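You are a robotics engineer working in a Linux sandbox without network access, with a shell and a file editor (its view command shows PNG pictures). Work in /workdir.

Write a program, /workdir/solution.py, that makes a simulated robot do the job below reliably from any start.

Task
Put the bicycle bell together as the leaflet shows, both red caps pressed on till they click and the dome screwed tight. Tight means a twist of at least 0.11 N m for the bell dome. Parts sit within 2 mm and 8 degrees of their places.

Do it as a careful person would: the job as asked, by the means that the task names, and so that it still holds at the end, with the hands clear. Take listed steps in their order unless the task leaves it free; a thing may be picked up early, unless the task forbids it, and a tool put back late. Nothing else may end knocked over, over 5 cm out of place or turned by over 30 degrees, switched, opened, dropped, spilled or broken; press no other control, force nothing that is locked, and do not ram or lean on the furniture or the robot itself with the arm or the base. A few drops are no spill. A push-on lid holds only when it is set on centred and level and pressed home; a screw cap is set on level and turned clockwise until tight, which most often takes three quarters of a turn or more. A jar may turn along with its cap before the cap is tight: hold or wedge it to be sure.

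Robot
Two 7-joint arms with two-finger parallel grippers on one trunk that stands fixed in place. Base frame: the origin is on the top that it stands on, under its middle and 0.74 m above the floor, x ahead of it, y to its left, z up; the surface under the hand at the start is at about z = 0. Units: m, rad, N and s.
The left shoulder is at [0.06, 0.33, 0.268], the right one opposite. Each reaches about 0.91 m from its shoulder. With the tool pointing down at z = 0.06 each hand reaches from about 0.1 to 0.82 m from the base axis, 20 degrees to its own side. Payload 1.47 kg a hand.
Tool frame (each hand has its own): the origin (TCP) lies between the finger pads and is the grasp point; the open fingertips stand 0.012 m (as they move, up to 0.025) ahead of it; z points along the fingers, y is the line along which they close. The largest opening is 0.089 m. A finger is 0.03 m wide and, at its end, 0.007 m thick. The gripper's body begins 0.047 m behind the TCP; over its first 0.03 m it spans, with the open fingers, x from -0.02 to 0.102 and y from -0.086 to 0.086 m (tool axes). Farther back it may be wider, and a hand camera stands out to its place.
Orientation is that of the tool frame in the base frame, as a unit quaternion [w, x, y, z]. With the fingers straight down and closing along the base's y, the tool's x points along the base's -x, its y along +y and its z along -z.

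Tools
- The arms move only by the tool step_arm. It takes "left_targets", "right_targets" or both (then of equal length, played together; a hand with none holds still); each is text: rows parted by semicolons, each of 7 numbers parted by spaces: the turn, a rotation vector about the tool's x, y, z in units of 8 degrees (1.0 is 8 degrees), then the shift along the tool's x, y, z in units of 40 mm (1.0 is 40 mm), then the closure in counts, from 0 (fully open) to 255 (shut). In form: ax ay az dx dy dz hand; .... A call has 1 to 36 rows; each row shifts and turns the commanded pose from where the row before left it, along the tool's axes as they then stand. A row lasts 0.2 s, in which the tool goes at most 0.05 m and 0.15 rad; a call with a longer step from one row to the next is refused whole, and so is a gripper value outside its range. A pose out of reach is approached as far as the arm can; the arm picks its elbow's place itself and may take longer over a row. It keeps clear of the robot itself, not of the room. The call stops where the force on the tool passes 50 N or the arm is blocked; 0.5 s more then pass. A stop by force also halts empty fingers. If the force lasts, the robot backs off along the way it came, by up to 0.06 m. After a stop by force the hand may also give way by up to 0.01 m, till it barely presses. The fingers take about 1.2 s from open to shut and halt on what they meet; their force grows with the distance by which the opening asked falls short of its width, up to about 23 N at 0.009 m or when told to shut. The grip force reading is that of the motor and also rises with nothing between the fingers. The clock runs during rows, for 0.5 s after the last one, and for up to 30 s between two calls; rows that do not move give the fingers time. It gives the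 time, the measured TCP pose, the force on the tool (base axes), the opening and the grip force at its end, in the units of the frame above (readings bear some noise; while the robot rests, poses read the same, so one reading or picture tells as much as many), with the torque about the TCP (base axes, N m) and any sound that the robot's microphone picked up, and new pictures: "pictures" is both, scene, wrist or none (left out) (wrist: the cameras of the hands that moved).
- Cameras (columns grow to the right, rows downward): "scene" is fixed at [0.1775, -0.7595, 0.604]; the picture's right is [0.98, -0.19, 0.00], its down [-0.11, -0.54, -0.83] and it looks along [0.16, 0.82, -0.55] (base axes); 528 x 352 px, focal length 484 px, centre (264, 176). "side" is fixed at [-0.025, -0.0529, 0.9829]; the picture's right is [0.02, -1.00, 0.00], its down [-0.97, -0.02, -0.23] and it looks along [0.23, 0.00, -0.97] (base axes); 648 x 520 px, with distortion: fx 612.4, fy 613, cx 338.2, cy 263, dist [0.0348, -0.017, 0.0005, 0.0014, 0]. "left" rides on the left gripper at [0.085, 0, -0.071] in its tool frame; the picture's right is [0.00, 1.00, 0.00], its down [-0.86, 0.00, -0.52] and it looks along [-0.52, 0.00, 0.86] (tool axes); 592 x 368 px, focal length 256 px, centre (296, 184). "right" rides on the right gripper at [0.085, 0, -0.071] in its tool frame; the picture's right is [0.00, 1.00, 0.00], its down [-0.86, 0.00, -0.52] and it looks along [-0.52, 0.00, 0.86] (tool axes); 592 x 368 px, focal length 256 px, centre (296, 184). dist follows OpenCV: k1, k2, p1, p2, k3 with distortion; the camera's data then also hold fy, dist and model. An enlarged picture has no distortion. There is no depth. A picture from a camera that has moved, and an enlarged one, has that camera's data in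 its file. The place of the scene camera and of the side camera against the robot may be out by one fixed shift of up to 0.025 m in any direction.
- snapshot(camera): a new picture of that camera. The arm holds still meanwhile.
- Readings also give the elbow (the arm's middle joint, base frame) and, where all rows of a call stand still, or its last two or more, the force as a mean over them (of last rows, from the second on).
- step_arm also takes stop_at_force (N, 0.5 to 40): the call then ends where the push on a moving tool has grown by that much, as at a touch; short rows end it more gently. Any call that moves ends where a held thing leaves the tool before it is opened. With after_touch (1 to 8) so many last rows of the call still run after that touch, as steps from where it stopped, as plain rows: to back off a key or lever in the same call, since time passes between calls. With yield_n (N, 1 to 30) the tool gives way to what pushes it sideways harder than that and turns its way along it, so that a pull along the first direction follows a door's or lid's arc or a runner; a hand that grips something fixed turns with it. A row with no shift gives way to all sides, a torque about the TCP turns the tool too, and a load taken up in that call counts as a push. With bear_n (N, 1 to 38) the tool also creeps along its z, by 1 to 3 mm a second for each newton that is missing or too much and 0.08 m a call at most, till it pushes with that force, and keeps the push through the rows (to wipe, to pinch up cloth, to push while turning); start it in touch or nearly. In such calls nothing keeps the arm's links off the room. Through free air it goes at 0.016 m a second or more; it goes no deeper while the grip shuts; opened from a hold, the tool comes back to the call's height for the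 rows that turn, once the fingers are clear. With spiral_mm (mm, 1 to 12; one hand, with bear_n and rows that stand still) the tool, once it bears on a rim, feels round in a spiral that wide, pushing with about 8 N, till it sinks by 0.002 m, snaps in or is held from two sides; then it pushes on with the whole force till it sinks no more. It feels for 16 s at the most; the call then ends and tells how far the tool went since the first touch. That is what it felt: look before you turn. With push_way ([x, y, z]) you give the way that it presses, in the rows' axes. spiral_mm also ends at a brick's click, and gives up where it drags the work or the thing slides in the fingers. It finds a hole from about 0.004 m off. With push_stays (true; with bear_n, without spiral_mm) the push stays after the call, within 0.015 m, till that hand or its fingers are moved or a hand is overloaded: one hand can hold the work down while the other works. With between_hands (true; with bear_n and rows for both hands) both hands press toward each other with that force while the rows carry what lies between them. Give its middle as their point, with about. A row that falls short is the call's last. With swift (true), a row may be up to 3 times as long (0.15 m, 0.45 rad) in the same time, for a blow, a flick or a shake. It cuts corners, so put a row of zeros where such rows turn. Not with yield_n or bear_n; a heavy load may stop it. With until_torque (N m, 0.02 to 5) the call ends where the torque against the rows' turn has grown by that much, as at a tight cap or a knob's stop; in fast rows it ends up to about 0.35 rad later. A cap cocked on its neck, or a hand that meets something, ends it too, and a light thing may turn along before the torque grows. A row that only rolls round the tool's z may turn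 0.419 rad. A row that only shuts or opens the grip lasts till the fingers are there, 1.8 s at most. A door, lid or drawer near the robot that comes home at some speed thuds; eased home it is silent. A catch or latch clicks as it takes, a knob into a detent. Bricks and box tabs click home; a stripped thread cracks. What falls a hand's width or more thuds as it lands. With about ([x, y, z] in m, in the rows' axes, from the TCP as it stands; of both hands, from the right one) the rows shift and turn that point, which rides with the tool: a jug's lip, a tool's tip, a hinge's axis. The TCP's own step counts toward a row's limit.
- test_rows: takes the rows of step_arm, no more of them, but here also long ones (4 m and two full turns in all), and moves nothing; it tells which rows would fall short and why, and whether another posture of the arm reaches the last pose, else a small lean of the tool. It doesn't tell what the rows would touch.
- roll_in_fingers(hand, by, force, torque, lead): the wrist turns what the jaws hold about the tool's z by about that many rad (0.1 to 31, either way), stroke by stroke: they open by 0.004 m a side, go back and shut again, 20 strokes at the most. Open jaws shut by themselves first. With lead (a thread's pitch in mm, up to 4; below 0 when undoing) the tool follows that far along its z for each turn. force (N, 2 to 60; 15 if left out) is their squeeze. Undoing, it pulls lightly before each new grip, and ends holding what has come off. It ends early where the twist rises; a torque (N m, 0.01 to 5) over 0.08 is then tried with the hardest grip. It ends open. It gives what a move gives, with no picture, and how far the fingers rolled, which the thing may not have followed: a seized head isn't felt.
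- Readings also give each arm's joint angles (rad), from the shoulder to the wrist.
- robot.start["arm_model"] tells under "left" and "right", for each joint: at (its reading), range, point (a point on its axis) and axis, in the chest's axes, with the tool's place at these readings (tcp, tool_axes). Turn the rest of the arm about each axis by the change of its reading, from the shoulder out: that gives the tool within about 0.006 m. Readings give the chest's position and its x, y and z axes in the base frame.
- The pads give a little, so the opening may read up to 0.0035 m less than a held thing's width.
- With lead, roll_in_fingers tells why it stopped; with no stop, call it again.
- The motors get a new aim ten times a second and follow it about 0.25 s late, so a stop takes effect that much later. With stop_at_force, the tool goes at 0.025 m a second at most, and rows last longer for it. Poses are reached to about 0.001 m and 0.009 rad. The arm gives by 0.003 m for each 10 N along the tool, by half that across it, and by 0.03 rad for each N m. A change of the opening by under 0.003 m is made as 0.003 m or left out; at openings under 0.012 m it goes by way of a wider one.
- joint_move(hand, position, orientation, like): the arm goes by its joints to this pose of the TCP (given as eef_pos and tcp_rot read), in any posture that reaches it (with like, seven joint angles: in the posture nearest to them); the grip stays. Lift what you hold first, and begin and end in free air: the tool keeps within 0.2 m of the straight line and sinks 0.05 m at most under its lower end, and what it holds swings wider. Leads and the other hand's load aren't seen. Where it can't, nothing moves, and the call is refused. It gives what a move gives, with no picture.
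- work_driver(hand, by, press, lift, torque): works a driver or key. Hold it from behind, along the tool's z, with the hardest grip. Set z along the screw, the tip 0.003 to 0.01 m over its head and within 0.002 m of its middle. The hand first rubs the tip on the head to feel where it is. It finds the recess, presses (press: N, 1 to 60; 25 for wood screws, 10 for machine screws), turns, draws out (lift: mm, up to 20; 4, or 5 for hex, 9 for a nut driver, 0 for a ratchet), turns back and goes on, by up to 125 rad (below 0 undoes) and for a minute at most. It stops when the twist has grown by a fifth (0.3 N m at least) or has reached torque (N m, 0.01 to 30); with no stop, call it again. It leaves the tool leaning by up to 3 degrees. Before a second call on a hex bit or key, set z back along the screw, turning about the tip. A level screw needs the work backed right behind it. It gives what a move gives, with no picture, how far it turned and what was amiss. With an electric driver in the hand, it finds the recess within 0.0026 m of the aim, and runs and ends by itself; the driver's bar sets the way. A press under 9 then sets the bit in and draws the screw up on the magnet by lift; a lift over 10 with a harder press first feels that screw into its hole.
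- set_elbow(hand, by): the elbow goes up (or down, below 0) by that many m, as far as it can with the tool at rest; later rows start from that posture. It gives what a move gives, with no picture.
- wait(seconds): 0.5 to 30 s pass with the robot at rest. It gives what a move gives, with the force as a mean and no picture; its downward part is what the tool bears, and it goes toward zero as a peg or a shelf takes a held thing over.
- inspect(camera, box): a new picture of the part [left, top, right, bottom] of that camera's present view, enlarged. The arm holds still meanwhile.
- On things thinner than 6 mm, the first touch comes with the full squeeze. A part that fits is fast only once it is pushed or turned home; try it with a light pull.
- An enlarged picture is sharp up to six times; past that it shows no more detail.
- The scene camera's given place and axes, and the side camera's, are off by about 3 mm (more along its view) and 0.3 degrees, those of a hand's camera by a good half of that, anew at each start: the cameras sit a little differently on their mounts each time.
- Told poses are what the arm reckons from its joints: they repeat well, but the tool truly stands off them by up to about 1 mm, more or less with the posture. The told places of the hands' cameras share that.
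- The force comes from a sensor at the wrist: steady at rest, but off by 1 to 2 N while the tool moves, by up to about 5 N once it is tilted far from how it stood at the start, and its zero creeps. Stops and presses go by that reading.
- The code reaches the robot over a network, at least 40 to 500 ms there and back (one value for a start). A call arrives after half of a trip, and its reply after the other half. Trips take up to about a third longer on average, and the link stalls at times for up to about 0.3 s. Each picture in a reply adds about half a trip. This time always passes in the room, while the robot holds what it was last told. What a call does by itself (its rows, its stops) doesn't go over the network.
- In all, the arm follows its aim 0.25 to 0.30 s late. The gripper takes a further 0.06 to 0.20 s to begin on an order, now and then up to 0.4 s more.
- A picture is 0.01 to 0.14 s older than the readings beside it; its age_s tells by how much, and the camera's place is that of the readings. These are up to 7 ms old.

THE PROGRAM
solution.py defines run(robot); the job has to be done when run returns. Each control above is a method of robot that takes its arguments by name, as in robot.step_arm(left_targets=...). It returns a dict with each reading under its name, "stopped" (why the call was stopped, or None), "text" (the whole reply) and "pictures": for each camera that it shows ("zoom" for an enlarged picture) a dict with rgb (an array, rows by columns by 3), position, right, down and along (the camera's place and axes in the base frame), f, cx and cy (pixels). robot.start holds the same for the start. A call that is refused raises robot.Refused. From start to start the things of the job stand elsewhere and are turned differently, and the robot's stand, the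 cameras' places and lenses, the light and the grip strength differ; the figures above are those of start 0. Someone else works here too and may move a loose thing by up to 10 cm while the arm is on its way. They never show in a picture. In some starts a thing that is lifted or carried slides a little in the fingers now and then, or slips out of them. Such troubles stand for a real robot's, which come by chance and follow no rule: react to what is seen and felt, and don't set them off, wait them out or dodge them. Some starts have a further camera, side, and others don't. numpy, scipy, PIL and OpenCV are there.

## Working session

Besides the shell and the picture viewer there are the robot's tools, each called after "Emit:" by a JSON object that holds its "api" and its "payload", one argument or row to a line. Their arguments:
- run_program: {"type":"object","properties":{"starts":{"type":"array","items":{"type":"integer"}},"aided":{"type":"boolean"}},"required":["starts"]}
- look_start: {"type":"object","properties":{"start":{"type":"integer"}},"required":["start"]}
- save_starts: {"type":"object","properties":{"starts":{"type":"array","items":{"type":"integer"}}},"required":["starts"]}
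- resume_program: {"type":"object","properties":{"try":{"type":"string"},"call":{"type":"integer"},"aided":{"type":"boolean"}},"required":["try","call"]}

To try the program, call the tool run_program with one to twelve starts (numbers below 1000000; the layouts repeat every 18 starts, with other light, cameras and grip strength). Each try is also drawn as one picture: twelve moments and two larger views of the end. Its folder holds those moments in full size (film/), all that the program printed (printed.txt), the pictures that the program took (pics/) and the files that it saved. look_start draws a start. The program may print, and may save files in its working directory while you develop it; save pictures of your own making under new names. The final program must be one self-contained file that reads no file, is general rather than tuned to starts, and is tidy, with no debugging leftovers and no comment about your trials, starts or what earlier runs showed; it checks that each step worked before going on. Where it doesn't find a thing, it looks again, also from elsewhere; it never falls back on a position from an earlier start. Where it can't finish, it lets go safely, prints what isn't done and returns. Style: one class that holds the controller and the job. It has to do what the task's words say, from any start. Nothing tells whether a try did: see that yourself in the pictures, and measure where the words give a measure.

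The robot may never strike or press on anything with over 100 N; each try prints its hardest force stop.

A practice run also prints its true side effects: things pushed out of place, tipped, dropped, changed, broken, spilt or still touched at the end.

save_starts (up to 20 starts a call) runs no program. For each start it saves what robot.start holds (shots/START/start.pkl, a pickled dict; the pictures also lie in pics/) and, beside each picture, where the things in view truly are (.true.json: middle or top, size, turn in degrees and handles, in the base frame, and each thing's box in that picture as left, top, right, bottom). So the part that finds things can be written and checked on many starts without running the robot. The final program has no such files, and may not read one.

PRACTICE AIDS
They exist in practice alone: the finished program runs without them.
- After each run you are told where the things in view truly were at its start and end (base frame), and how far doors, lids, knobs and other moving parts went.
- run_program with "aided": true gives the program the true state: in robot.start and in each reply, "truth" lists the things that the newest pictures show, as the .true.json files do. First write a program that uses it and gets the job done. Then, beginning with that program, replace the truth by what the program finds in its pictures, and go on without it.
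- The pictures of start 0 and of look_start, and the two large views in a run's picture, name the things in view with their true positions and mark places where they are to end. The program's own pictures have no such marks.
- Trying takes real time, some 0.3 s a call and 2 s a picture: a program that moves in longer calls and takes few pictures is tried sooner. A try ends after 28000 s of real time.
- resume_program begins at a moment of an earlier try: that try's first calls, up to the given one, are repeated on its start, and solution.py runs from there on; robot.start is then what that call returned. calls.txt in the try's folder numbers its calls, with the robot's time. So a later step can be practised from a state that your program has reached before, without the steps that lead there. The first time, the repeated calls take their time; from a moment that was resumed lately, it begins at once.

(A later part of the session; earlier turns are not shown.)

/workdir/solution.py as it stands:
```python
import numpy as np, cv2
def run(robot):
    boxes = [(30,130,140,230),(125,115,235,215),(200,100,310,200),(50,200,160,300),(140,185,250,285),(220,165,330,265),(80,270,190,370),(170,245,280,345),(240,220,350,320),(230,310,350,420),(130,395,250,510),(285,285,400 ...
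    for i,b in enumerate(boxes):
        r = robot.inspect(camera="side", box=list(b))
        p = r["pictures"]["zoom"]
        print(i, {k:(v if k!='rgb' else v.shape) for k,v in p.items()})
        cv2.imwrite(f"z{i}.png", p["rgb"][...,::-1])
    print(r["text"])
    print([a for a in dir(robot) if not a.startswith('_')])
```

View /workdir/v/a.png

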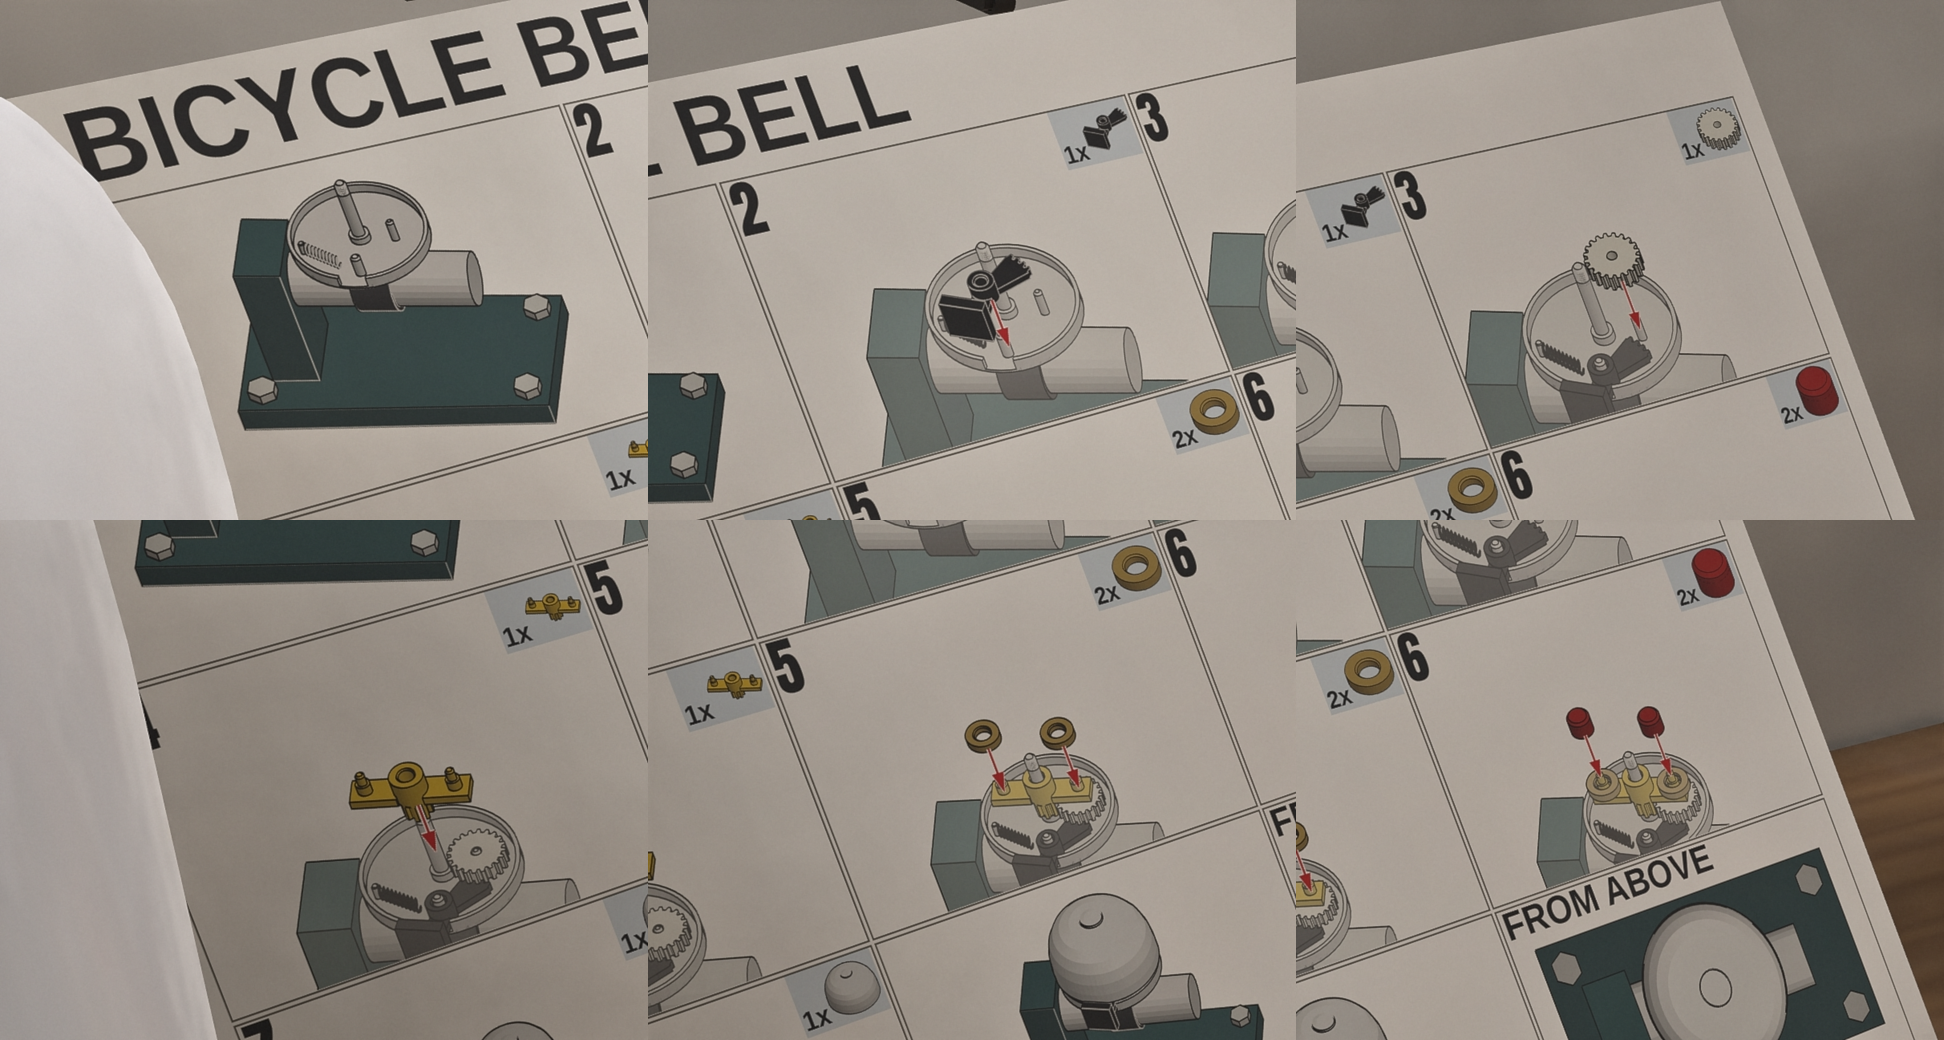

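View /workdir/v/b.png

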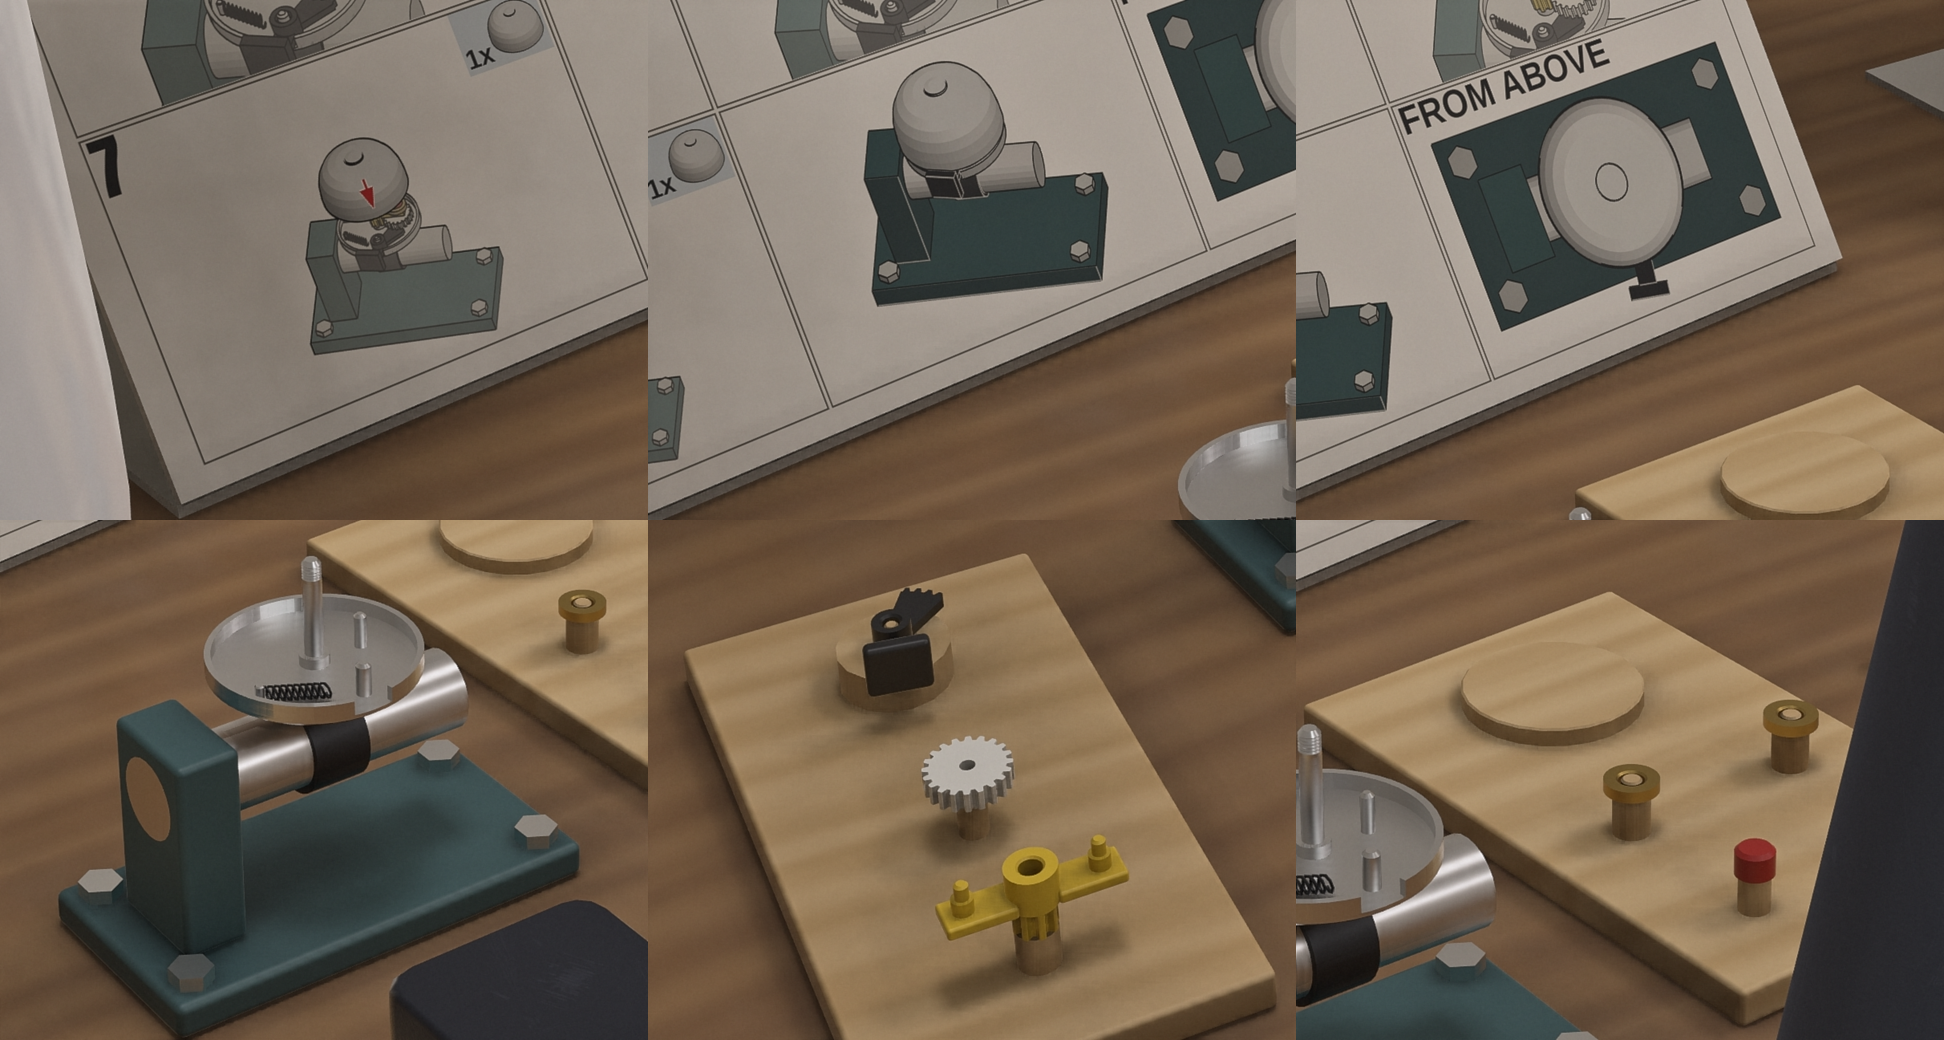

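Emit:
{"api": "save_starts", "payload": {
  "starts": [18,19,20,22,28,31,32,36,40,49,50,1000,1003,5004,77777]
}}

```text
shots/18: start.pkl, pics/000_scene.true.json, pics/000_right.true.json, pics/000_left.true.json, pics/000_side.true.json
shots/19: start.pkl, pics/000_scene.true.json, pics/000_right.true.json, pics/000_left.true.json, pics/000_side.true.json
shots/20: start.pkl, pics/000_scene.true.json, pics/000_right.true.json, pics/000_left.true.json, pics/000_side.true.json
shots/22: start.pkl, pics/000_scene.true.json, pics/000_right.true.json, pics/000_left.true.json, pics/000_side.true.json
shots/28: start.pkl, pics/000_scene.true.json, pics/000_right.true.json, pics/000_left.true.json, pics/000_side.true.json
shots/31: start.pkl, pics/000_scene.true.json, pics/000_right.true.json, pics/000_left.true.json, pics/000_side.true.json
shots/32: start.pkl, pics/000_scene.true.json, pics/000_right.true.json, pics/000_left.true.json, pics/000_side.true.json
shots/36: start.pkl, pics/000_scene.true.json, pics/000_right.true.json, pics/000_left.true.json, pics/000_side.true.json
shots/40: start.pkl, pics/000_scene.true.json, pics/000_right.true.json, pics/000_left.true.json, pics/000_side.true.json
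shots/49: start.pkl, pics/000_scene.true.json, pics/000_right.true.json, pics/000_left.true.json, pics/000_side.true.json
shots/50: start.pkl, pics/000_scene.true.json, pics/000_right.true.json, pics/000_left.true.json, pics/000_side.true.json
shots/1000: start.pkl, pics/000_scene.true.json, pics/000_right.true.json, pics/000_left.true.json, pics/000_side.true.json
shots/1003: start.pkl, pics/000_scene.true.json, pics/000_right.true.json, pics/000_left.true.json, pics/000_side.true.json
shots/5004: start.pkl, pics/000_scene.true.json, pics/000_right.true.json, pics/000_left.true.json, pics/000_side.true.json
shots/77777: start.pkl, pics/000_scene.true.json, pics/000_right.true.json, pics/000_left.true.json, pics/000_side.true.json
```

```bash
cd /workdir; python3 -c "
import json,glob,pickle,os
for i in sorted([int(d) for d in os.listdir('shots')],key=lambda i:(i%18,i)):
    T={}
    for f in glob.glob(f'shots/{i}/pics/*.true.json'):
        for t in json.load(open(f))['things']:
            T[t['name']]=t
    s=pickle.load(open(f'shots/{i}/start.pkl','rb'))
    print(i%18,i,[(T[n]['centre'][:2],T[n]['yaw']) if n in T else None for n in ('bell dome','gear board','dome board')],list(s['pictures']),s['left_eef_pos'],round(s['pictures']['left']['f']),s['pictures']['left']['rgb'].shape,s['pictures']['scene']['position'],s['pictures']['scene']['rgb'].shape)
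"; python3 -c "import cv2,scipy,numpy;print(cv2.__version__,scipy.__version__,numpy.__version__)"; pip list 2>/dev/null
```

```text
0 0 [([0.102, -0.016], 172.0), ([0.251, 0.13], -97.0), ([0.214, -0.207], -95.0)] ['scene', 'right', 'left', 'side'] [0.3861, 0.0671, 0.3362] 256 (368, 592, 3) [ 0.1775 -0.7595  0.604 ] (352, 528, 3)
0 18 [([0.102, -0.016], 172.0), ([0.251, 0.13], -97.0), ([0.214, -0.207], -95.0)] ['scene', 'right', 'left', 'side'] [0.3899, 0.0321, 0.303] 256 (368, 592, 3) [ 0.1692 -0.8117  0.4857] (352, 528, 3)
0 36 [([0.102, -0.016], 172.0), None, ([0.214, -0.207], -95.0)] ['scene', 'right', 'left', 'side'] [0.5271, 0.0834, 0.3554] 256 (368, 592, 3) [ 0.2576 -0.8611  0.4965] (352, 528, 3)
0 5004 [([0.102, -0.016], 172.0), ([0.251, 0.13], -97.0), ([0.214, -0.207], -95.0)] ['scene', 'right', 'left', 'side'] [0.3784, 0.1001, 0.304] 256 (368, 592, 3) [-0.229   0.2922  0.8166] (352, 528, 3)
1 1 [([0.13, -0.027], 137.0), ([0.224, 0.127], -72.0), ([0.231, -0.209], -99.0)] ['scene', 'right', 'left', 'side'] [0.3821, 0.0858, 0.3305] 256 (368, 592, 3) [ 0.2061 -0.706   0.6421] (352, 528, 3)
1 19 [([0.13, -0.027], 137.0), ([0.224, 0.127], -72.0), ([0.231, -0.209], -99.0)] ['scene', 'right', 'left', 'side'] [0.383, 0.0809, 0.2911] 256 (368, 592, 3) [ 0.6089 -0.3092  0.8417] (352, 528, 3)
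2 2 [([0.068, -0.106], 142.0), ([0.184, 0.102], -98.0), ([0.302, -0.207], -87.0)] ['scene', 'right', 'left', 'side'] [0.3903, 0.0318, 0.3336] 256 (368, 592, 3) [ 0.1893 -0.7921  0.5846] (352, 528, 3)
2 20 [([0.068, -0.106], 142.0), None, ([0.302, -0.207], -87.0)] ['scene', 'right', 'left', 'side'] [0.4626, 0.0155, 0.3629] 256 (368, 592, 3) [ 0.3296 -0.6924  0.7002] (352, 528, 3)
3 3 [([0.105, -0.103], 58.0), ([0.228, 0.114], -114.0), ([0.273, -0.191], -83.0)] ['scene', 'right', 'left', 'side'] [0.319, 0.0287, 0.3695] 256 (368, 592, 3) [-0.0967  0.0008  0.7578] (352, 528, 3)
4 4 [([0.254, -0.249], -96.0), ([0.188, 0.088], -94.0), None] ['scene', 'right', 'left', 'side'] [0.4633, 0.0078, 0.2824] 256 (368, 592, 3) [-0.0784 -0.0089  0.7726] (352, 528, 3)
4 22 [([0.254, -0.249], -96.0), None, None] ['scene', 'right', 'left', 'side'] [0.3913, 0.0294, 0.321] 256 (368, 592, 3) [-0.1425  0.2779  0.9199] (352, 528, 3)
4 40 [([0.254, -0.249], -96.0), ([0.188, 0.088], -94.0), None] ['scene', 'right', 'left', 'side'] [0.3876, 0.055, 0.3015] 256 (368, 592, 3) [ 0.3331 -0.7999  0.6   ] (352, 528, 3)
5 5 [([0.35, 0.013], -156.0), ([0.197, 0.091], -101.0), ([0.239, -0.209], -92.0)] ['scene', 'right', 'left', 'side'] [0.3899, 0.0364, 0.3152] 256 (368, 592, 3) [ 0.1349 -0.8621  0.4596] (352, 528, 3)
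6 6 [([0.327, 0.011], 28.0), ([0.173, 0.16], -67.0), ([0.226, -0.117], -95.0)] ['scene', 'right', 'left', 'side'] [0.333, 0.2055, 0.3709] 256 (368, 592, 3) [ 0.1281 -0.67    0.6716] (352, 528, 3)
7 7 [([0.081, -0.164], -27.0), ([0.244, 0.116], -69.0), ([0.263, -0.22], -93.0)] ['scene', 'right', 'left', 'side'] [0.4619, 0.0277, 0.2921] 256 (368, 592, 3) [ 0.3592 -0.9438  0.44  ] (352, 528, 3)
8 8 [([0.066, -0.088], -78.0), ([0.225, 0.095], -105.0), ([0.28, -0.179], -67.0)] ['scene', 'right', 'left', 'side'] [0.4619, 0.0274, 0.3741] 256 (368, 592, 3) [ 0.563  -0.7327  0.3456] (352, 528, 3)
9 9 [([0.308, 0.013], -158.0), ([0.221, 0.211], -108.0), ([0.242, -0.106], -86.0)] ['scene', 'right', 'left', 'side'] [0.4095, 0.2168, 0.3425] 256 (368, 592, 3) [ 0.5247 -0.5043  0.6314] (352, 528, 3)
10 10 [([0.358, 0.358], -138.0), None, ([0.299, 0.285], -84.0)] ['scene', 'right', 'left', 'side'] [0.3769, 0.4161, 0.3575] 256 (368, 592, 3) [-0.0563  0.8127  0.8125] (352, 528, 3)
10 28 [([0.358, 0.358], -138.0), ([0.201, 0.602], -78.0), None] ['scene', 'right', 'left', 'side'] [0.068, 0.7303, 0.3295] 256 (368, 592, 3) [ 0.5035 -0.2855  0.6091] (352, 528, 3)
10 1000 [([0.358, 0.358], -138.0), ([0.201, 0.602], -78.0), None] ['scene', 'right', 'left', 'side'] [0.0681, 0.73, 0.3391] 256 (368, 592, 3) [ 0.1402 -0.4255  0.3715] (352, 528, 3)
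11 11 [([0.32, -0.125], -123.0), None, ([0.164, -0.178], -113.0)] ['scene', 'right', 'left', 'side'] [0.3808, 0.0915, 0.3838] 256 (368, 592, 3) [ 0.2495 -0.701   0.6833] (352, 528, 3)
12 12 [([0.32, -0.176], -96.0), None, ([0.168, -0.198], -87.0)] ['scene', 'right', 'left', 'side'] [0.4625, 0.0131, 0.3709] 256 (368, 592, 3) [ 0.3253 -0.7264  0.6404] (352, 528, 3)
13 13 [([0.13, 0.455], -179.0), ([0.245, 0.643], -71.0), None] ['scene', 'right', 'left', 'side'] [0.0683, 0.7304, 0.3575] 256 (368, 592, 3) [-0.12    0.0852  0.7863] (352, 528, 3)
13 31 [([0.13, 0.456], -179.0), ([0.245, 0.643], -71.0), None] ['scene', 'right', 'left', 'side'] [0.0685, 0.7302, 0.3907] 256 (368, 592, 3) [ 0.3511 -0.3922  0.5444] (352, 528, 3)
13 49 [([0.13, 0.455], -179.0), ([0.245, 0.643], -71.0), None] ['scene', 'right', 'left', 'side'] [0.0676, 0.7305, 0.3533] 256 (368, 592, 3) [-0.0979  0.0638  0.78  ] (352, 528, 3)
13 1003 [([0.13, 0.455], -179.0), ([0.245, 0.643], -71.0), None] ['scene', 'right', 'left', 'side'] [0.0681, 0.7305, 0.3298] 256 (368, 592, 3) [ 0.6009 -0.333   0.507 ] (352, 528, 3)
14 14 [([0.144, 0.46], 98.0), ([0.196, 0.63], -121.0), None] ['scene', 'right', 'left', 'side'] [0.0685, 0.7299, 0.3708] 256 (368, 592, 3) [-0.0922  0.0577  0.7802] (352, 528, 3)
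14 32 [([0.144, 0.46], 98.0), ([0.196, 0.63], -121.0), None] ['scene', 'right', 'left', 'side'] [0.0677, 0.7308, 0.317] 256 (368, 592, 3) [ 0.5227 -0.3602  0.4587] (352, 528, 3)
14 50 [([0.144, 0.46], 98.0), ([0.196, 0.63], -121.0), None] ['scene', 'right', 'left', 'side'] [0.0681, 0.7304, 0.3528] 256 (368, 592, 3) [ 0.3638 -0.4524  0.5063] (352, 528, 3)
15 15 [([0.39, -0.021], 170.0), ([0.234, 0.178], -84.0), ([0.302, -0.129], -91.0)] ['scene', 'right', 'left', 'side'] [0.3503, 0.1744, 0.3867] 256 (368, 592, 3) [ 0.3116 -0.4682  0.797 ] (352, 528, 3)
16 16 [([0.329, 0.002], -153.0), ([0.278, 0.115], -95.0), ([0.185, -0.201], -104.0)] ['scene', 'right', 'left', 'side'] [0.3792, 0.0978, 0.349] 256 (368, 592, 3) [ 0.552  -0.5315  0.6947] (352, 528, 3)
17 17 [([0.103, 0.024], 59.0), ([0.282, 0.194], -97.0), ([0.284, -0.116], -96.0)] ['scene', 'right', 'left', 'side'] [0.4118, 0.2123, 0.2989] 256 (368, 592, 3) [ 0.1895 -0.6317  0.6181] (352, 528, 3)
17 77777 [([0.103, 0.024], 59.0), ([0.282, 0.194], -97.0), ([0.284, -0.116], -96.0)] ['scene', 'right', 'left', 'side'] [0.3885, 0.2514, 0.3787] 256 (368, 592, 3) [-0.0113  0.4382  0.845 ] (352, 528, 3)
4.12.0 1.16.1 2.3.5
```

```bash
mkdir -p /workdir/dev && cd /workdir/dev && cat > lib.py <<'EOF'
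import numpy as np, cv2, pickle, time
from scipy.spatial.transform import Rotation as Rot

DOWN = np.diag([-1.0, 1.0, -1.0])
def Rz(a): return Rot.from_rotvec([0,0,a]).as_matrix()
def Ry(a): return Rot.from_rotvec([0,a,0]).as_matrix()
def tool(yaw, pitch=0.0): return Rz(yaw) @ DOWN @ Ry(pitch)
def quat2R(q): return Rot.from_quat([q[1],q[2],q[3],q[0]]).as_matrix()
def R2quat(R):
    q = Rot.from_matrix(R).as_quat(); return [float(q[3]),float(q[0]),float(q[1]),float(q[2])]
CAM_P = np.array([0.085,0,-0.071])
def project(p, X):
    d = np.asarray(X,float) - p['position']
    z = d @ p['along']
    return np.stack([p['cx'] + p['f']*(d@p['right'])/z, p['cy'] + p['f']*(d@p['down'])/z], -1)

class Dev:
    def __init__(s, robot):
        s.robot = robot; s.r = robot.start; s.log = []
        s.grip = {'left':0,'right':0}
        s.cam = {}
    def pos(s,h): return np.array(s.r[h+'_eef_pos'])
    def rot(s,h): return quat2R(s.r[h+'_tcp_rot'])
    def rows(s,h,p,R,grip=None,step=0.04,astep=0.13,hold=0):
        p0,R0 = s.pos(h),s.rot(h)
        g = s.grip[h] if grip is None else grip
        s.grip[h]=g
        rv = Rot.from_matrix(R0.T@R).as_rotvec()
        n = int(max(1,np.ceil(np.linalg.norm(p-p0)/step),np.ceil(np.linalg.norm(rv)/astep)))
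        out=[];Rk=R0
        for k in range(n):
            d = Rk.T@(p-p0)/n
            out.append(list(rv/n/np.radians(8))+list(d/0.04)+[g])
            Rk = Rk@Rot.from_rotvec(rv/n).as_matrix()
        out += [[0]*6+[g]]*hold
        return out
    @staticmethod
    def text(rows): return '; '.join(' '.join(f'{v:.5f}' for v in r[:6])+f' {int(r[6])}' for r in rows)
    def step(s,h,rows,**kw):
        s.r = s.robot.step_arm(**{h+'_targets':s.text(rows)},**kw)
        return s.r
    def move(s,h,p,R,grip=None,step=0.04,hold=0,**kw):
        p=np.array(p,float)
        rows = s.rows(h,p,R,grip,step,hold=hold)
        for i in range(0,len(rows),36):
            s.step(h,rows[i:i+36],**kw)
            if s.r['stopped']: break
        e = s.pos(h)-p
        print('move',h,p.round(4),'err mm',(e*1e3).round(2),'deg',np.degrees(Rot.from_matrix(s.rot(h)@R.T).as_rotvec()).round(2),'F',s.r[h+'_force'],'w',s.r[h+'_grip_width'],'t',s.r['time_s'],s.r['stopped'] or '')
        return s.r
    def test(s,h,p,R):
        rows=s.rows(h,np.array(p,float),R,None,step=10,astep=10)
        return s.robot.test_rows(**{h+'_targets':s.text(rows)})
    def nominal(s,h):
        R=s.rot(h);a=np.radians(31.1)
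        return dict(position=s.pos(h)+R@CAM_P,right=R@[0,1,0],down=R@[-np.cos(a),0,-np.sin(a)],along=R@[-np.sin(a),0,np.cos(a)],f=256.3,cx=296,cy=184)
    def keep(s,name,p,h=None):
        d=dict(p);d['name']=name
        for k in ('left','right'):
            d[k+'_p']=s.pos(k);d[k+'_R']=s.rot(k);d[k+'_w']=s.r[k+'_grip_width'];d[k+'_q']=s.r[k+'_joint angles']
        d['hand']=h
        s.log.append(d)
        return d
    def snap(s,h,name):
        r=s.robot.snapshot(camera=h)
        return s.keep(name,r['pictures'][h],h)
    def zoom(s,h,X,name,z=6.0):
        c=s.nominal(h) if h in('left','right') else s.robot.start['pictures'][h]
        W,H=(592,368) if h in('left','right') else c['rgb'].shape[1::-1]
        u,v=project(c,X)
        w,hh=W/z/2,H/z/2
        u=np.clip(u,w,W-w);v=np.clip(v,hh,H-hh)
        r=s.robot.inspect(camera=h,box=[int(round(u-w)),int(round(v-hh)),int(round(u+w)),int(round(v+hh))])
        return s.keep(name,r['pictures']['zoom'],h)
    def save(s):
        pickle.dump(s.log,open('log.pkl','wb'))
EOF
cat > mk.sh <<'EOF'
#!/bin/bash
cat /workdir/dev/lib.py "$@" > /workdir/solution.py
EOF
chmod +x mk.sh
cat > tri.py <<'EOF'
import pickle,numpy as np
def ray(p,u,v):
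    d=p['along']+p['right']*(u-p['cx'])/p['f']+p['down']*(v-p['cy'])/p['f']
    return d
def onz(p,u,v,z):
    d=ray(p,u,v);return p['position']+d*(z-p['position'][2])/d[2]
EOF
python3 -c "
from tri import *
s=pickle.load(open('../shots/0/start.pkl','rb'))
p=s['pictures']['side']
print(onz(p,338,242,0.07),onz(p,339,253,0.01), onz(p,222,243,0.01), onz(p,309,334,0.015))
"
cat > e1.py <<'EOF'
def run(robot):
    d=Dev(robot)
    d.move('right',[0.30,-0.45,0.35],tool(0))
    S=np.array([0.24,-0.04,0.07])
    d.move('left',[0.30,-0.04,0.30],tool(0))
    print(d.r['text'])
    d.snap('left','high')
    d.move('left',[0.30,-0.04,0.30],tool(0,np.radians(31)))
    d.snap('left','high2')
    d.move('left',[0.24,-0.04,0.16],tool(0))
    d.snap('left','low')
    d.zoom('left',S,'lowz',3)
    for yaw in (-150,-120,-90,-45,45,90,120,150,179):
        r=d.test('left',[0.24,-0.04,0.12],tool(np.radians(yaw)))
        print(yaw,r['text'],[k for k in r])
    d.save()
EOF
./mk.sh e1.py
```

```text
[ 0.22306115 -0.04782166  0.07      ] [ 0.2207354  -0.04948772  0.01      ] [0.23397964 0.14322882 0.01      ] [ 0.08655439 -0.00460757  0.015     ]
```

Emit:
{"api": "run_program", "payload": {
  "starts": [0]
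}}

```text
start 0: the program ran to its end; ended at 10 s after 17 calls; force stops 0; side effects: none; picture: runs/005_start0/film.png
truly, at the start (base frame, m): thumb lever middle [0.3, 0.122, 0.027], turned -97.0 degrees; white gear middle [0.239, 0.132, 0.025], turned -97.0 degrees; yellow striker rotor middle [0.192, 0.138, 0.029], turned -97.0 degrees; brass striker ring middle [0.2, -0.179, 0.024], turned -95.0 degrees; brass striker ring middle [0.195, -0.231, 0.024], turned -95.0 degrees; red peg cap middle [0.154, -0.175, 0.024], turned -95.0 degrees; red peg cap middle [0.149, -0.227, 0.024], turned -95.0 degrees; bell dome middle [0.102, -0.016, 0.015], turned 172.0 degrees; rusty sprocket middle [0.293, -0.372, 0.026], turned -90.0 degrees; bell leaflet middle [0.499, -0.132, 0.133], turned -88.0 degrees; black sprocket middle [0.217, -0.336, 0.026], turned -90.0 degrees; red knurled ring middle [0.293, -0.452, 0.026], turned -90.0 degrees; gold sprocket middle [0.217, -0.412, 0.026], turned -90.0 degrees; sprocket board middle [0.255, -0.412, 0.014], turned -90.0 degrees; dome board middle [0.214, -0.207, 0.013], turned -95.0 degrees; gear board middle [0.251, 0.13, 0.014], turned -97.0 degrees
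truly, at the end (base frame, m): thumb lever middle [0.3, 0.122, 0.027], turned -97.0 degrees; white gear middle [0.239, 0.132, 0.025], turned -97.0 degrees; yellow striker rotor middle [0.192, 0.138, 0.029], turned -97.0 degrees; brass striker ring middle [0.2, -0.179, 0.024], turned -95.0 degrees; brass striker ring middle [0.195, -0.231, 0.024], turned -95.0 degrees; red peg cap middle [0.154, -0.175, 0.024], turned -95.0 degrees; red peg cap middle [0.149, -0.227, 0.024], turned -95.0 degrees; bell dome middle [0.102, -0.016, 0.015], turned 172.0 degrees; dome board middle [0.214, -0.207, 0.013], turned -95.0 degrees; gear board middle [0.251, 0.13, 0.014], turned -97.0 degrees; bell leaflet middle [0.499, -0.132, 0.133], turned -88.0 degrees; red knurled ring middle [0.293, -0.452, 0.026], turned -90.0 degrees; black sprocket middle [0.217, -0.336, 0.026], turned -90.0 degrees; rusty sprocket middle [0.293, -0.372, 0.026], turned -90.0 degrees; new silver sprocket middle [0.217, -0.488, 0.026], turned -90.0 degrees; gold sprocket middle [0.217, -0.412, 0.026], turned -90.0 degrees
move right [ 0.3  -0.45  0.35] err mm [-0.6 -0.6 -0.7] deg [ 0.   -0.11  0.11] F [0.5, -0.1, 0.1] w 0.0889 t 1.7 
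move left [ 0.3  -0.04  0.3 ] err mm [-0.2 -0.5 -0.2] deg [ 0.11 -0.11  0.11] F [-0.2, -0.3, 0.6] w 0.0889 t 3.2 
time_s: 3.2
left_eef_pos: [0.2998, -0.0405, 0.2998]
left_tcp_rot: [0.001, -0.001, 1.0, 0.001]
left_force: [-0.2, -0.3, 0.6]
left_torque: [0.03, -0.02, 0.0]
left_grip_width: 0.0889
left_gripper_force: 0.0
left_joint angles: [0.815, -0.129, 0.171, 1.974, 0.021, 1.295, -2.161]
left_elbow: [0.0631, 0.3139, 0.5647]
right_eef_pos: [0.2996, -0.4501, 0.3493]
right_tcp_rot: [0.0, -0.001, 1.0, -0.002]
right_force: [0.4, 0.4, 0.2]
right_torque: [-0.06, 0.08, 0.0]
right_grip_width: 0.0889
right_gripper_force: 0.1
right_joint angles: [0.977, -1.201, -0.653, 2.224, -0.658, 1.95, -2.712]
right_elbow: [-0.058, -0.562, 0.413]
left joints allow a turn about the tool's z of: [0.873, -5.236]
chest position: [0.0, -0.0, 0.2682]
chest axes: [[1.0, 0.0, 0.0], [0.0, 1.0, 0.0], [0.0, 0.0, 1.0]]
move left [ 0.3  -0.04  0.3 ] err mm [ 0.   0.1 -0.3] deg [-0.28  0.21 -0.16] F [0.3, -0.5, -0.1] w 0.0889 t 5.3 
move left [ 0.24 -0.04  0.16] err mm [0.7 0.1 0.6] deg [-0.23 -0.23 -0.11] F [0.1, -0.3, 0.2] w 0.0889 t 7.4 
-150 left hand would fall short: row 1 (row 1: joint 1, 7 at its end (1 is at the shoulder); short by 0.01 m and 0.628 rad; another posture of the arm reaches the last pose) ['stopped', 'text', 'left hand would fall short', 'pictures']
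-120 left hand would fall short: row 1 (row 1: joint 7 at its end (1 is at the shoulder); short by 0.001 m and 0.105 rad; another posture of the arm reaches the last pose) ['stopped', 'text', 'left hand would fall short', 'pictures']
-90 every row is in reach ['stopped', 'text', 'every row is in reach', 'pictures']
-45 every row is in reach ['stopped', 'text', 'every row is in reach', 'pictures']
45 every row is in reach ['stopped', 'text', 'every row is in reach', 'pictures']
90 every row is in reach ['stopped', 'text', 'every row is in reach', 'pictures']
120 every row is in reach ['stopped', 'text', 'every row is in reach', 'pictures']
150 every row is in reach ['stopped', 'text', 'every row is in reach', 'pictures']
179 every row is in reach ['stopped', 'text', 'every row is in reach', 'pictures']
```

```bash
cd /workdir; cat > dev/sheet.py <<'EOF'
import sys,pickle,cv2,numpy as np,glob
def latest(): return sorted(glob.glob('/workdir/runs/*'))[-1]
def load(run=None):
    run = latest() if run is None else sorted(glob.glob(f'/workdir/runs/{int(run):03d}_*'))[0]
    return pickle.load(open(run+'/log.pkl','rb'))
def sheet(ims,names=None,cols=3,out='/workdir/v/a.png',scale=1.0):
    H=max(i.shape[0] for i in ims);W=max(i.shape[1] for i in ims)
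    t=[]
    for k,im in enumerate(ims):
        c=np.zeros((H,W,3),np.uint8);c[:im.shape[0],:im.shape[1]]=im
        if scale!=1: c=cv2.resize(c,None,fx=scale,fy=scale,interpolation=cv2.INTER_AREA if scale<1 else cv2.INTER_CUBIC)
        if names: cv2.putText(c,str(names[k]),(4,16),0,0.55,(0,255,0),1,cv2.LINE_AA)
        t.append(c)
    while len(t)%cols: t.append(np.zeros_like(t[0]))
    cv2.imwrite(out,np.vstack([np.hstack(t[i:i+cols]) for i in range(0,len(t),cols)])[...,::-1])
if __name__=='__main__':
    a=sys.argv
    L=load(a[1] if len(a)>1 and a[1]!='-' else None)
    idx=list(range(len(L)))
    if len(a)>2: idx=eval('idx['+a[2]+']') if ':' in a[2] else eval('['+a[2]+']')
    sheet([L[i]['rgb'] for i in idx],[f"{i} {L[i]['name']}" for i in idx],int(a[3]) if len(a)>3 else 3,scale=float(a[4]) if len(a)>4 else 1)
    print(len(L))
EOF
python3 dev/sheet.py - 0:4 2
```

```text
4
```

View /workdir/v/a.png

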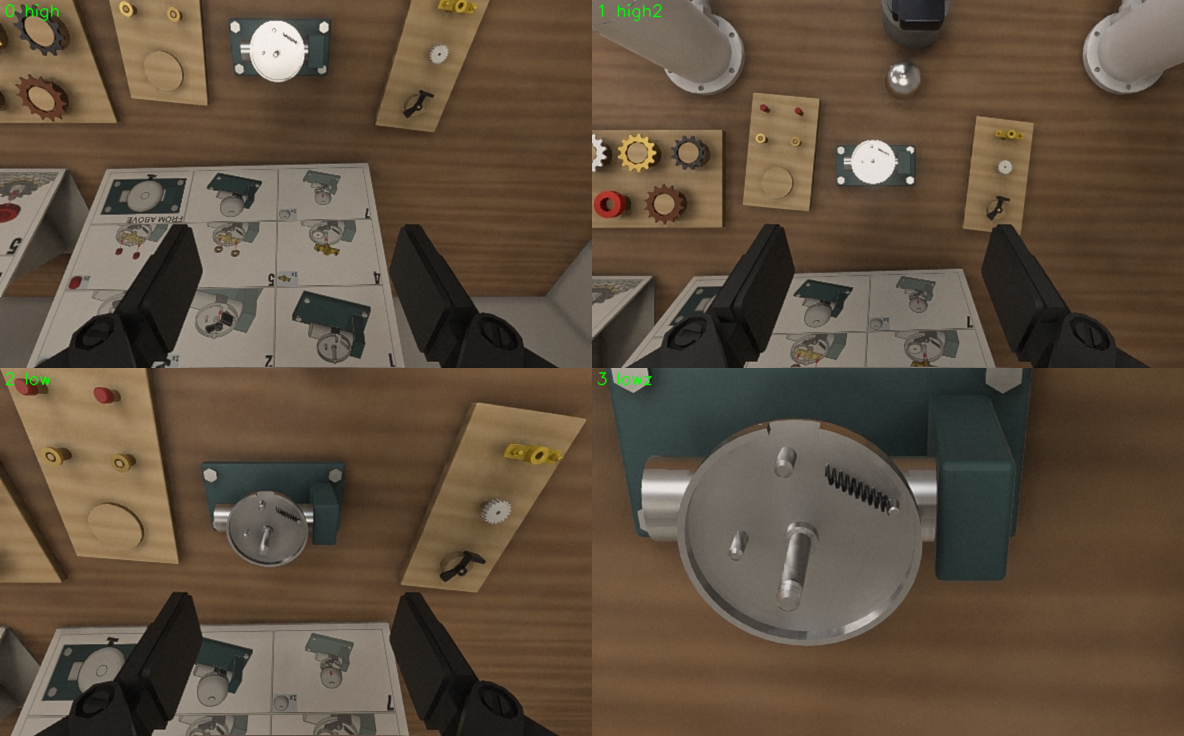

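```bash
cd /workdir/dev; python3 -c "
from tri import *;from sheet import *
L=load(5)
for z in (0.06,0.065,0.07,0.075):
  print(z,onz(L[3],208,163,z),onz(L[1],282,160,z),onz(L[0],277,51,z))
"
cat > e2.py <<'EOF'
def run(robot):
    d=Dev(robot)
    D=np.radians
    d.move('right',[0.30,-0.45,0.35],tool(0))
    d.move('left',[0.28,-0.04,0.30],tool(0))
    def views(name,X,ztcp,specs,zoom):
        X=np.array(X)
        for yaw,off,pitch in specs:
            R=tool(D(yaw),D(pitch))
            p=np.array([X[0],X[1],ztcp])+Rz(D(yaw))@[off,0,0]
            d.move('left',p,R)
            d.zoom('left',X,f'{name} y{yaw} o{off} p{pitch}',zoom)
    S=[0.234,-0.058,0.075]
    views('dish',S,0.13,[(0,0,0),(0,0.06,15),(0,-0.05,0),(-80,0,0),(-80,-0.06,0),(0,0,0),(90,0,0),(90,-0.06,0),(179,0,0),(179,-0.06,0),(90,0.06,15)],3.5)
    d.move('left',[0.23,-0.058,0.2],tool(0))
    views('stand',[0.234,-0.058,0.03],0.16,[(0,0,0),(0,0.06,15),(-80,0,0),(0,0,0),(90,0,0),(179,0,0),(90,0.06,15)],2)
    d.move('left',[0.25,0.13,0.16],tool(0))
    sp=[(0,0,0),(0,0.06,15),(0,-0.06,0),(90,0,0),(90,-0.05,0),(160,0,0),(160,-0.06,0),(80,0.06,15)]
    views('lever',[0.3,0.122,0.025],0.065,sp,4.5)
    views('gear',[0.239,0.132,0.025],0.065,sp[:5],6)
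    views('rotor',[0.192,0.138,0.029],0.065,sp[:7],4.5)
    d.move('left',[0.2,0.13,0.2],tool(D(90)))
    d.move('left',[0.2,-0.18,0.2],tool(D(90)))
    sp=[(90,0,0),(90,0.06,15),(90,-0.06,0),(170,0,0)]
    views('ring',[0.2,-0.179,0.024],0.065,sp,6)
    views('cap',[0.154,-0.175,0.024],0.065,sp,6)
    d.move('left',[0.15,-0.17,0.2],tool(D(170)))
    d.move('left',[0.15,-0.016,0.2],tool(D(170)))
    views('dome',[0.102,-0.016,0.015],0.16,[(170,-0.05,0)],4)
    d.save()
EOF
./mk.sh e2.py
```

```text
0.06 [ 0.23905303 -0.06257523  0.06      ] [ 0.23099613 -0.0608515   0.06      ] [ 0.2353232  -0.06170875  0.06      ]
0.065 [ 0.23661159 -0.06191907  0.065     ] [ 0.23147584 -0.06054988  0.065     ] [ 0.23499983 -0.06137915  0.065     ]
0.07 [ 0.23417015 -0.0612629   0.07      ] [ 0.23195555 -0.06024826  0.07      ] [ 0.23467645 -0.06104956  0.07      ]
0.075 [ 0.23172872 -0.06060674  0.075     ] [ 0.23243526 -0.05994664  0.075     ] [ 0.23435308 -0.06071996  0.075     ]
```

Emit:
{"api": "run_program", "payload": {
  "starts": [0]
}}

```text
start 0: the program ran to its end; ended at 138 s after 102 calls; force stops 0; side effects: none; picture: runs/006_start0/film.png
truly, at the start (base frame, m): thumb lever middle [0.3, 0.122, 0.027], turned -97.0 degrees; white gear middle [0.239, 0.132, 0.025], turned -97.0 degrees; yellow striker rotor middle [0.192, 0.138, 0.029], turned -97.0 degrees; brass striker ring middle [0.2, -0.179, 0.024], turned -95.0 degrees; brass striker ring middle [0.195, -0.231, 0.024], turned -95.0 degrees; red peg cap middle [0.154, -0.175, 0.024], turned -95.0 degrees; red peg cap middle [0.149, -0.227, 0.024], turned -95.0 degrees; bell dome middle [0.102, -0.016, 0.015], turned 172.0 degrees; rusty sprocket middle [0.293, -0.372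, 0.026], turned -90.0 degrees; bell leaflet middle [0.499, -0.132, 0.133], turned -88.0 degrees; black sprocket middle [0.217, -0.336, 0.026], turned -90.0 degrees; red knurled ring middle [0.293, -0.452, 0.026], turned -90.0 degrees; gold sprocket middle [0.217, -0.412, 0.026], turned -90.0 degrees; sprocket board middle [0.255, -0.412, 0.014], turned -90.0 degrees; dome board middle [0.214, -0.207, 0.013], turned -95.0 degrees; gear board middle [0.251, 0.13, 0.014], turned -97.0 degrees
truly, at the end (base frame, m): thumb lever middle [0.3, 0.122, 0.027], turned -97.0 degrees; white gear middle [0.239, 0.132, 0.025], turned -97.0 degrees; yellow striker rotor middle [0.192, 0.138, 0.029], turned -97.0 degrees; brass striker ring middle [0.2, -0.179, 0.024], turned -95.0 degrees; brass striker ring middle [0.195, -0.231, 0.024], turned -95.0 degrees; red peg cap middle [0.154, -0.175, 0.024], turned -95.0 degrees; red peg cap middle [0.149, -0.227, 0.024], turned -95.0 degrees; bell dome middle [0.102, -0.016, 0.015], turned 172.0 degrees; gear board middle [0.251, 0.13, 0.014], turned -97.0 degrees; dome board middle [0.214, -0.207, 0.013], turned -95.0 degrees; red knurled ring middle [0.293, -0.452, 0.026], turned -90.0 degrees; rusty sprocket middle [0.293, -0.372, 0.026], turned -90.0 degrees; new silver sprocket middle [0.217, -0.488, 0.026], turned -90.0 degrees; gold sprocket middle [0.217, -0.412, 0.026], turned -90.0 degrees; black sprocket middle [0.217, -0.336, 0.026], turned -90.0 degrees; sprocket board middle [0.255, -0.412, 0.014], turned -90.0 degrees
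w 0.0889 t 96.5 stopped in row 3 (left hand): the arm was blocked (forearm on something outside); the commanded pose is now the measured one
move left [0.192 0.138 0.065] err mm [12.7 -1.5 -1. ] deg [ -5.72   7.15 -86.62] F [0.0, -0.2, 0.1] w 0.0889 t 97.9 stopped in row 3 (left hand): the arm was blocked (forearm on something outside); the commanded pose is now the measured one
move left [0.192 0.088 0.065] err mm [ 0.6 -0.5  0.6] deg [-0.   -0.16  0.16] F [0.3, 0.2, -0.1] w 0.0889 t 101.5 
move left [0.192 0.138 0.065] err mm [-0.4 -2.5 -1.4] deg [ 0.02  0.11 -3.9 ] F [0.2, -0.5, 0.1] w 0.0889 t 104.7 stopped in row 10 (left hand): the arm was blocked (forearm on something outside); the commanded pose is now the measured one
move left [0.2484 0.1175 0.065 ] err mm [-0.28  0.62  0.3 ] deg [-0.06 -0.34 -0.04] F [-0.1, -0.3, 0.3] w 0.0889 t 106.9 
move left [0.2  0.13 0.2 ] err mm [  36.9   -9.1 -102.2] deg [-0.08 -0.25 52.55] F [0.1, 0.0, -0.1] w 0.0889 t 109.5 stopped in row 4 (left hand): the arm was blocked (forearm on something outside); the commanded pose is now the measured one
move left [ 0.2  -0.18  0.2 ] err mm [1.1 0.5 0.7] deg [0.   0.16 0.16] F [0.1, -0.2, 0.0] w 0.0889 t 112.6 
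move left [ 0.2   -0.179  0.065] err mm [ 0.7 -0.5  0.2] deg [-0.08 -0.24 -0.16] F [0.2, -0.3, 0.5] w 0.0889 t 114.2 
move left [ 0.2   -0.119  0.065] err mm [-0.8 -0.9 -0.4] deg [-0.03  0.22 -0.19] F [-0.1, -0.5, 0.2] w 0.0889 t 116.6 
move left [ 0.2   -0.239  0.065] err mm [ 0.9  0.1 -1.5] deg [ 0.08 -0.08  0.16] F [-0.1, 0.0, 0.1] w 0.0889 t 118.3 
move left [ 0.2   -0.179  0.065] err mm [0.2 0.6 0.9] deg [0.   0.   0.02] F [0.3, -0.5, 0.3] w 0.0889 t 121.5 
move left [ 0.154 -0.175  0.065] err mm [-0.4 -0.5 -0.7] deg [-0.   -0.16  0.16] F [0.1, -0.3, 0.3] w 0.0889 t 124.8 
move left [ 0.154 -0.115  0.065] err mm [-0.2  0.4  0.6] deg [-0.03  0.06 -0.17] F [-0.6, 0.6, -0.2] w 0.0889 t 126.4 
move left [ 0.154 -0.235  0.065] err mm [ 0.8  0.4 -0.6] deg [0.08 0.08 0.  ] F [0.1, -0.5, -0.1] w 0.0889 t 129.0 
move left [ 0.154 -0.175  0.065] err mm [-0.2  0.8  0.5] deg [-0.11  0.01  0.02] F [0.3, -0.1, 0.0] w 0.0889 t 132.4 
move left [ 0.15 -0.17  0.2 ] err mm [-0.3 -0.8 -0.1] deg [-0.12 -0.1  -0.1 ] F [0.0, -0.2, -0.3] w 0.0889 t 134.2 
move left [ 0.15  -0.016  0.2  ] err mm [-0.3 -0.1  0.4] deg [0.12 0.1  0.02] F [0.2, -0.3, 0.2] w 0.0889 t 135.8 
move left [ 0.1512 -0.0247  0.16  ] err mm [ 0.56 -0.12 -0.6 ] deg [0.47 0.07 0.13] F [0.1, -0.2, 0.0] w 0.0889 t 137.7
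```

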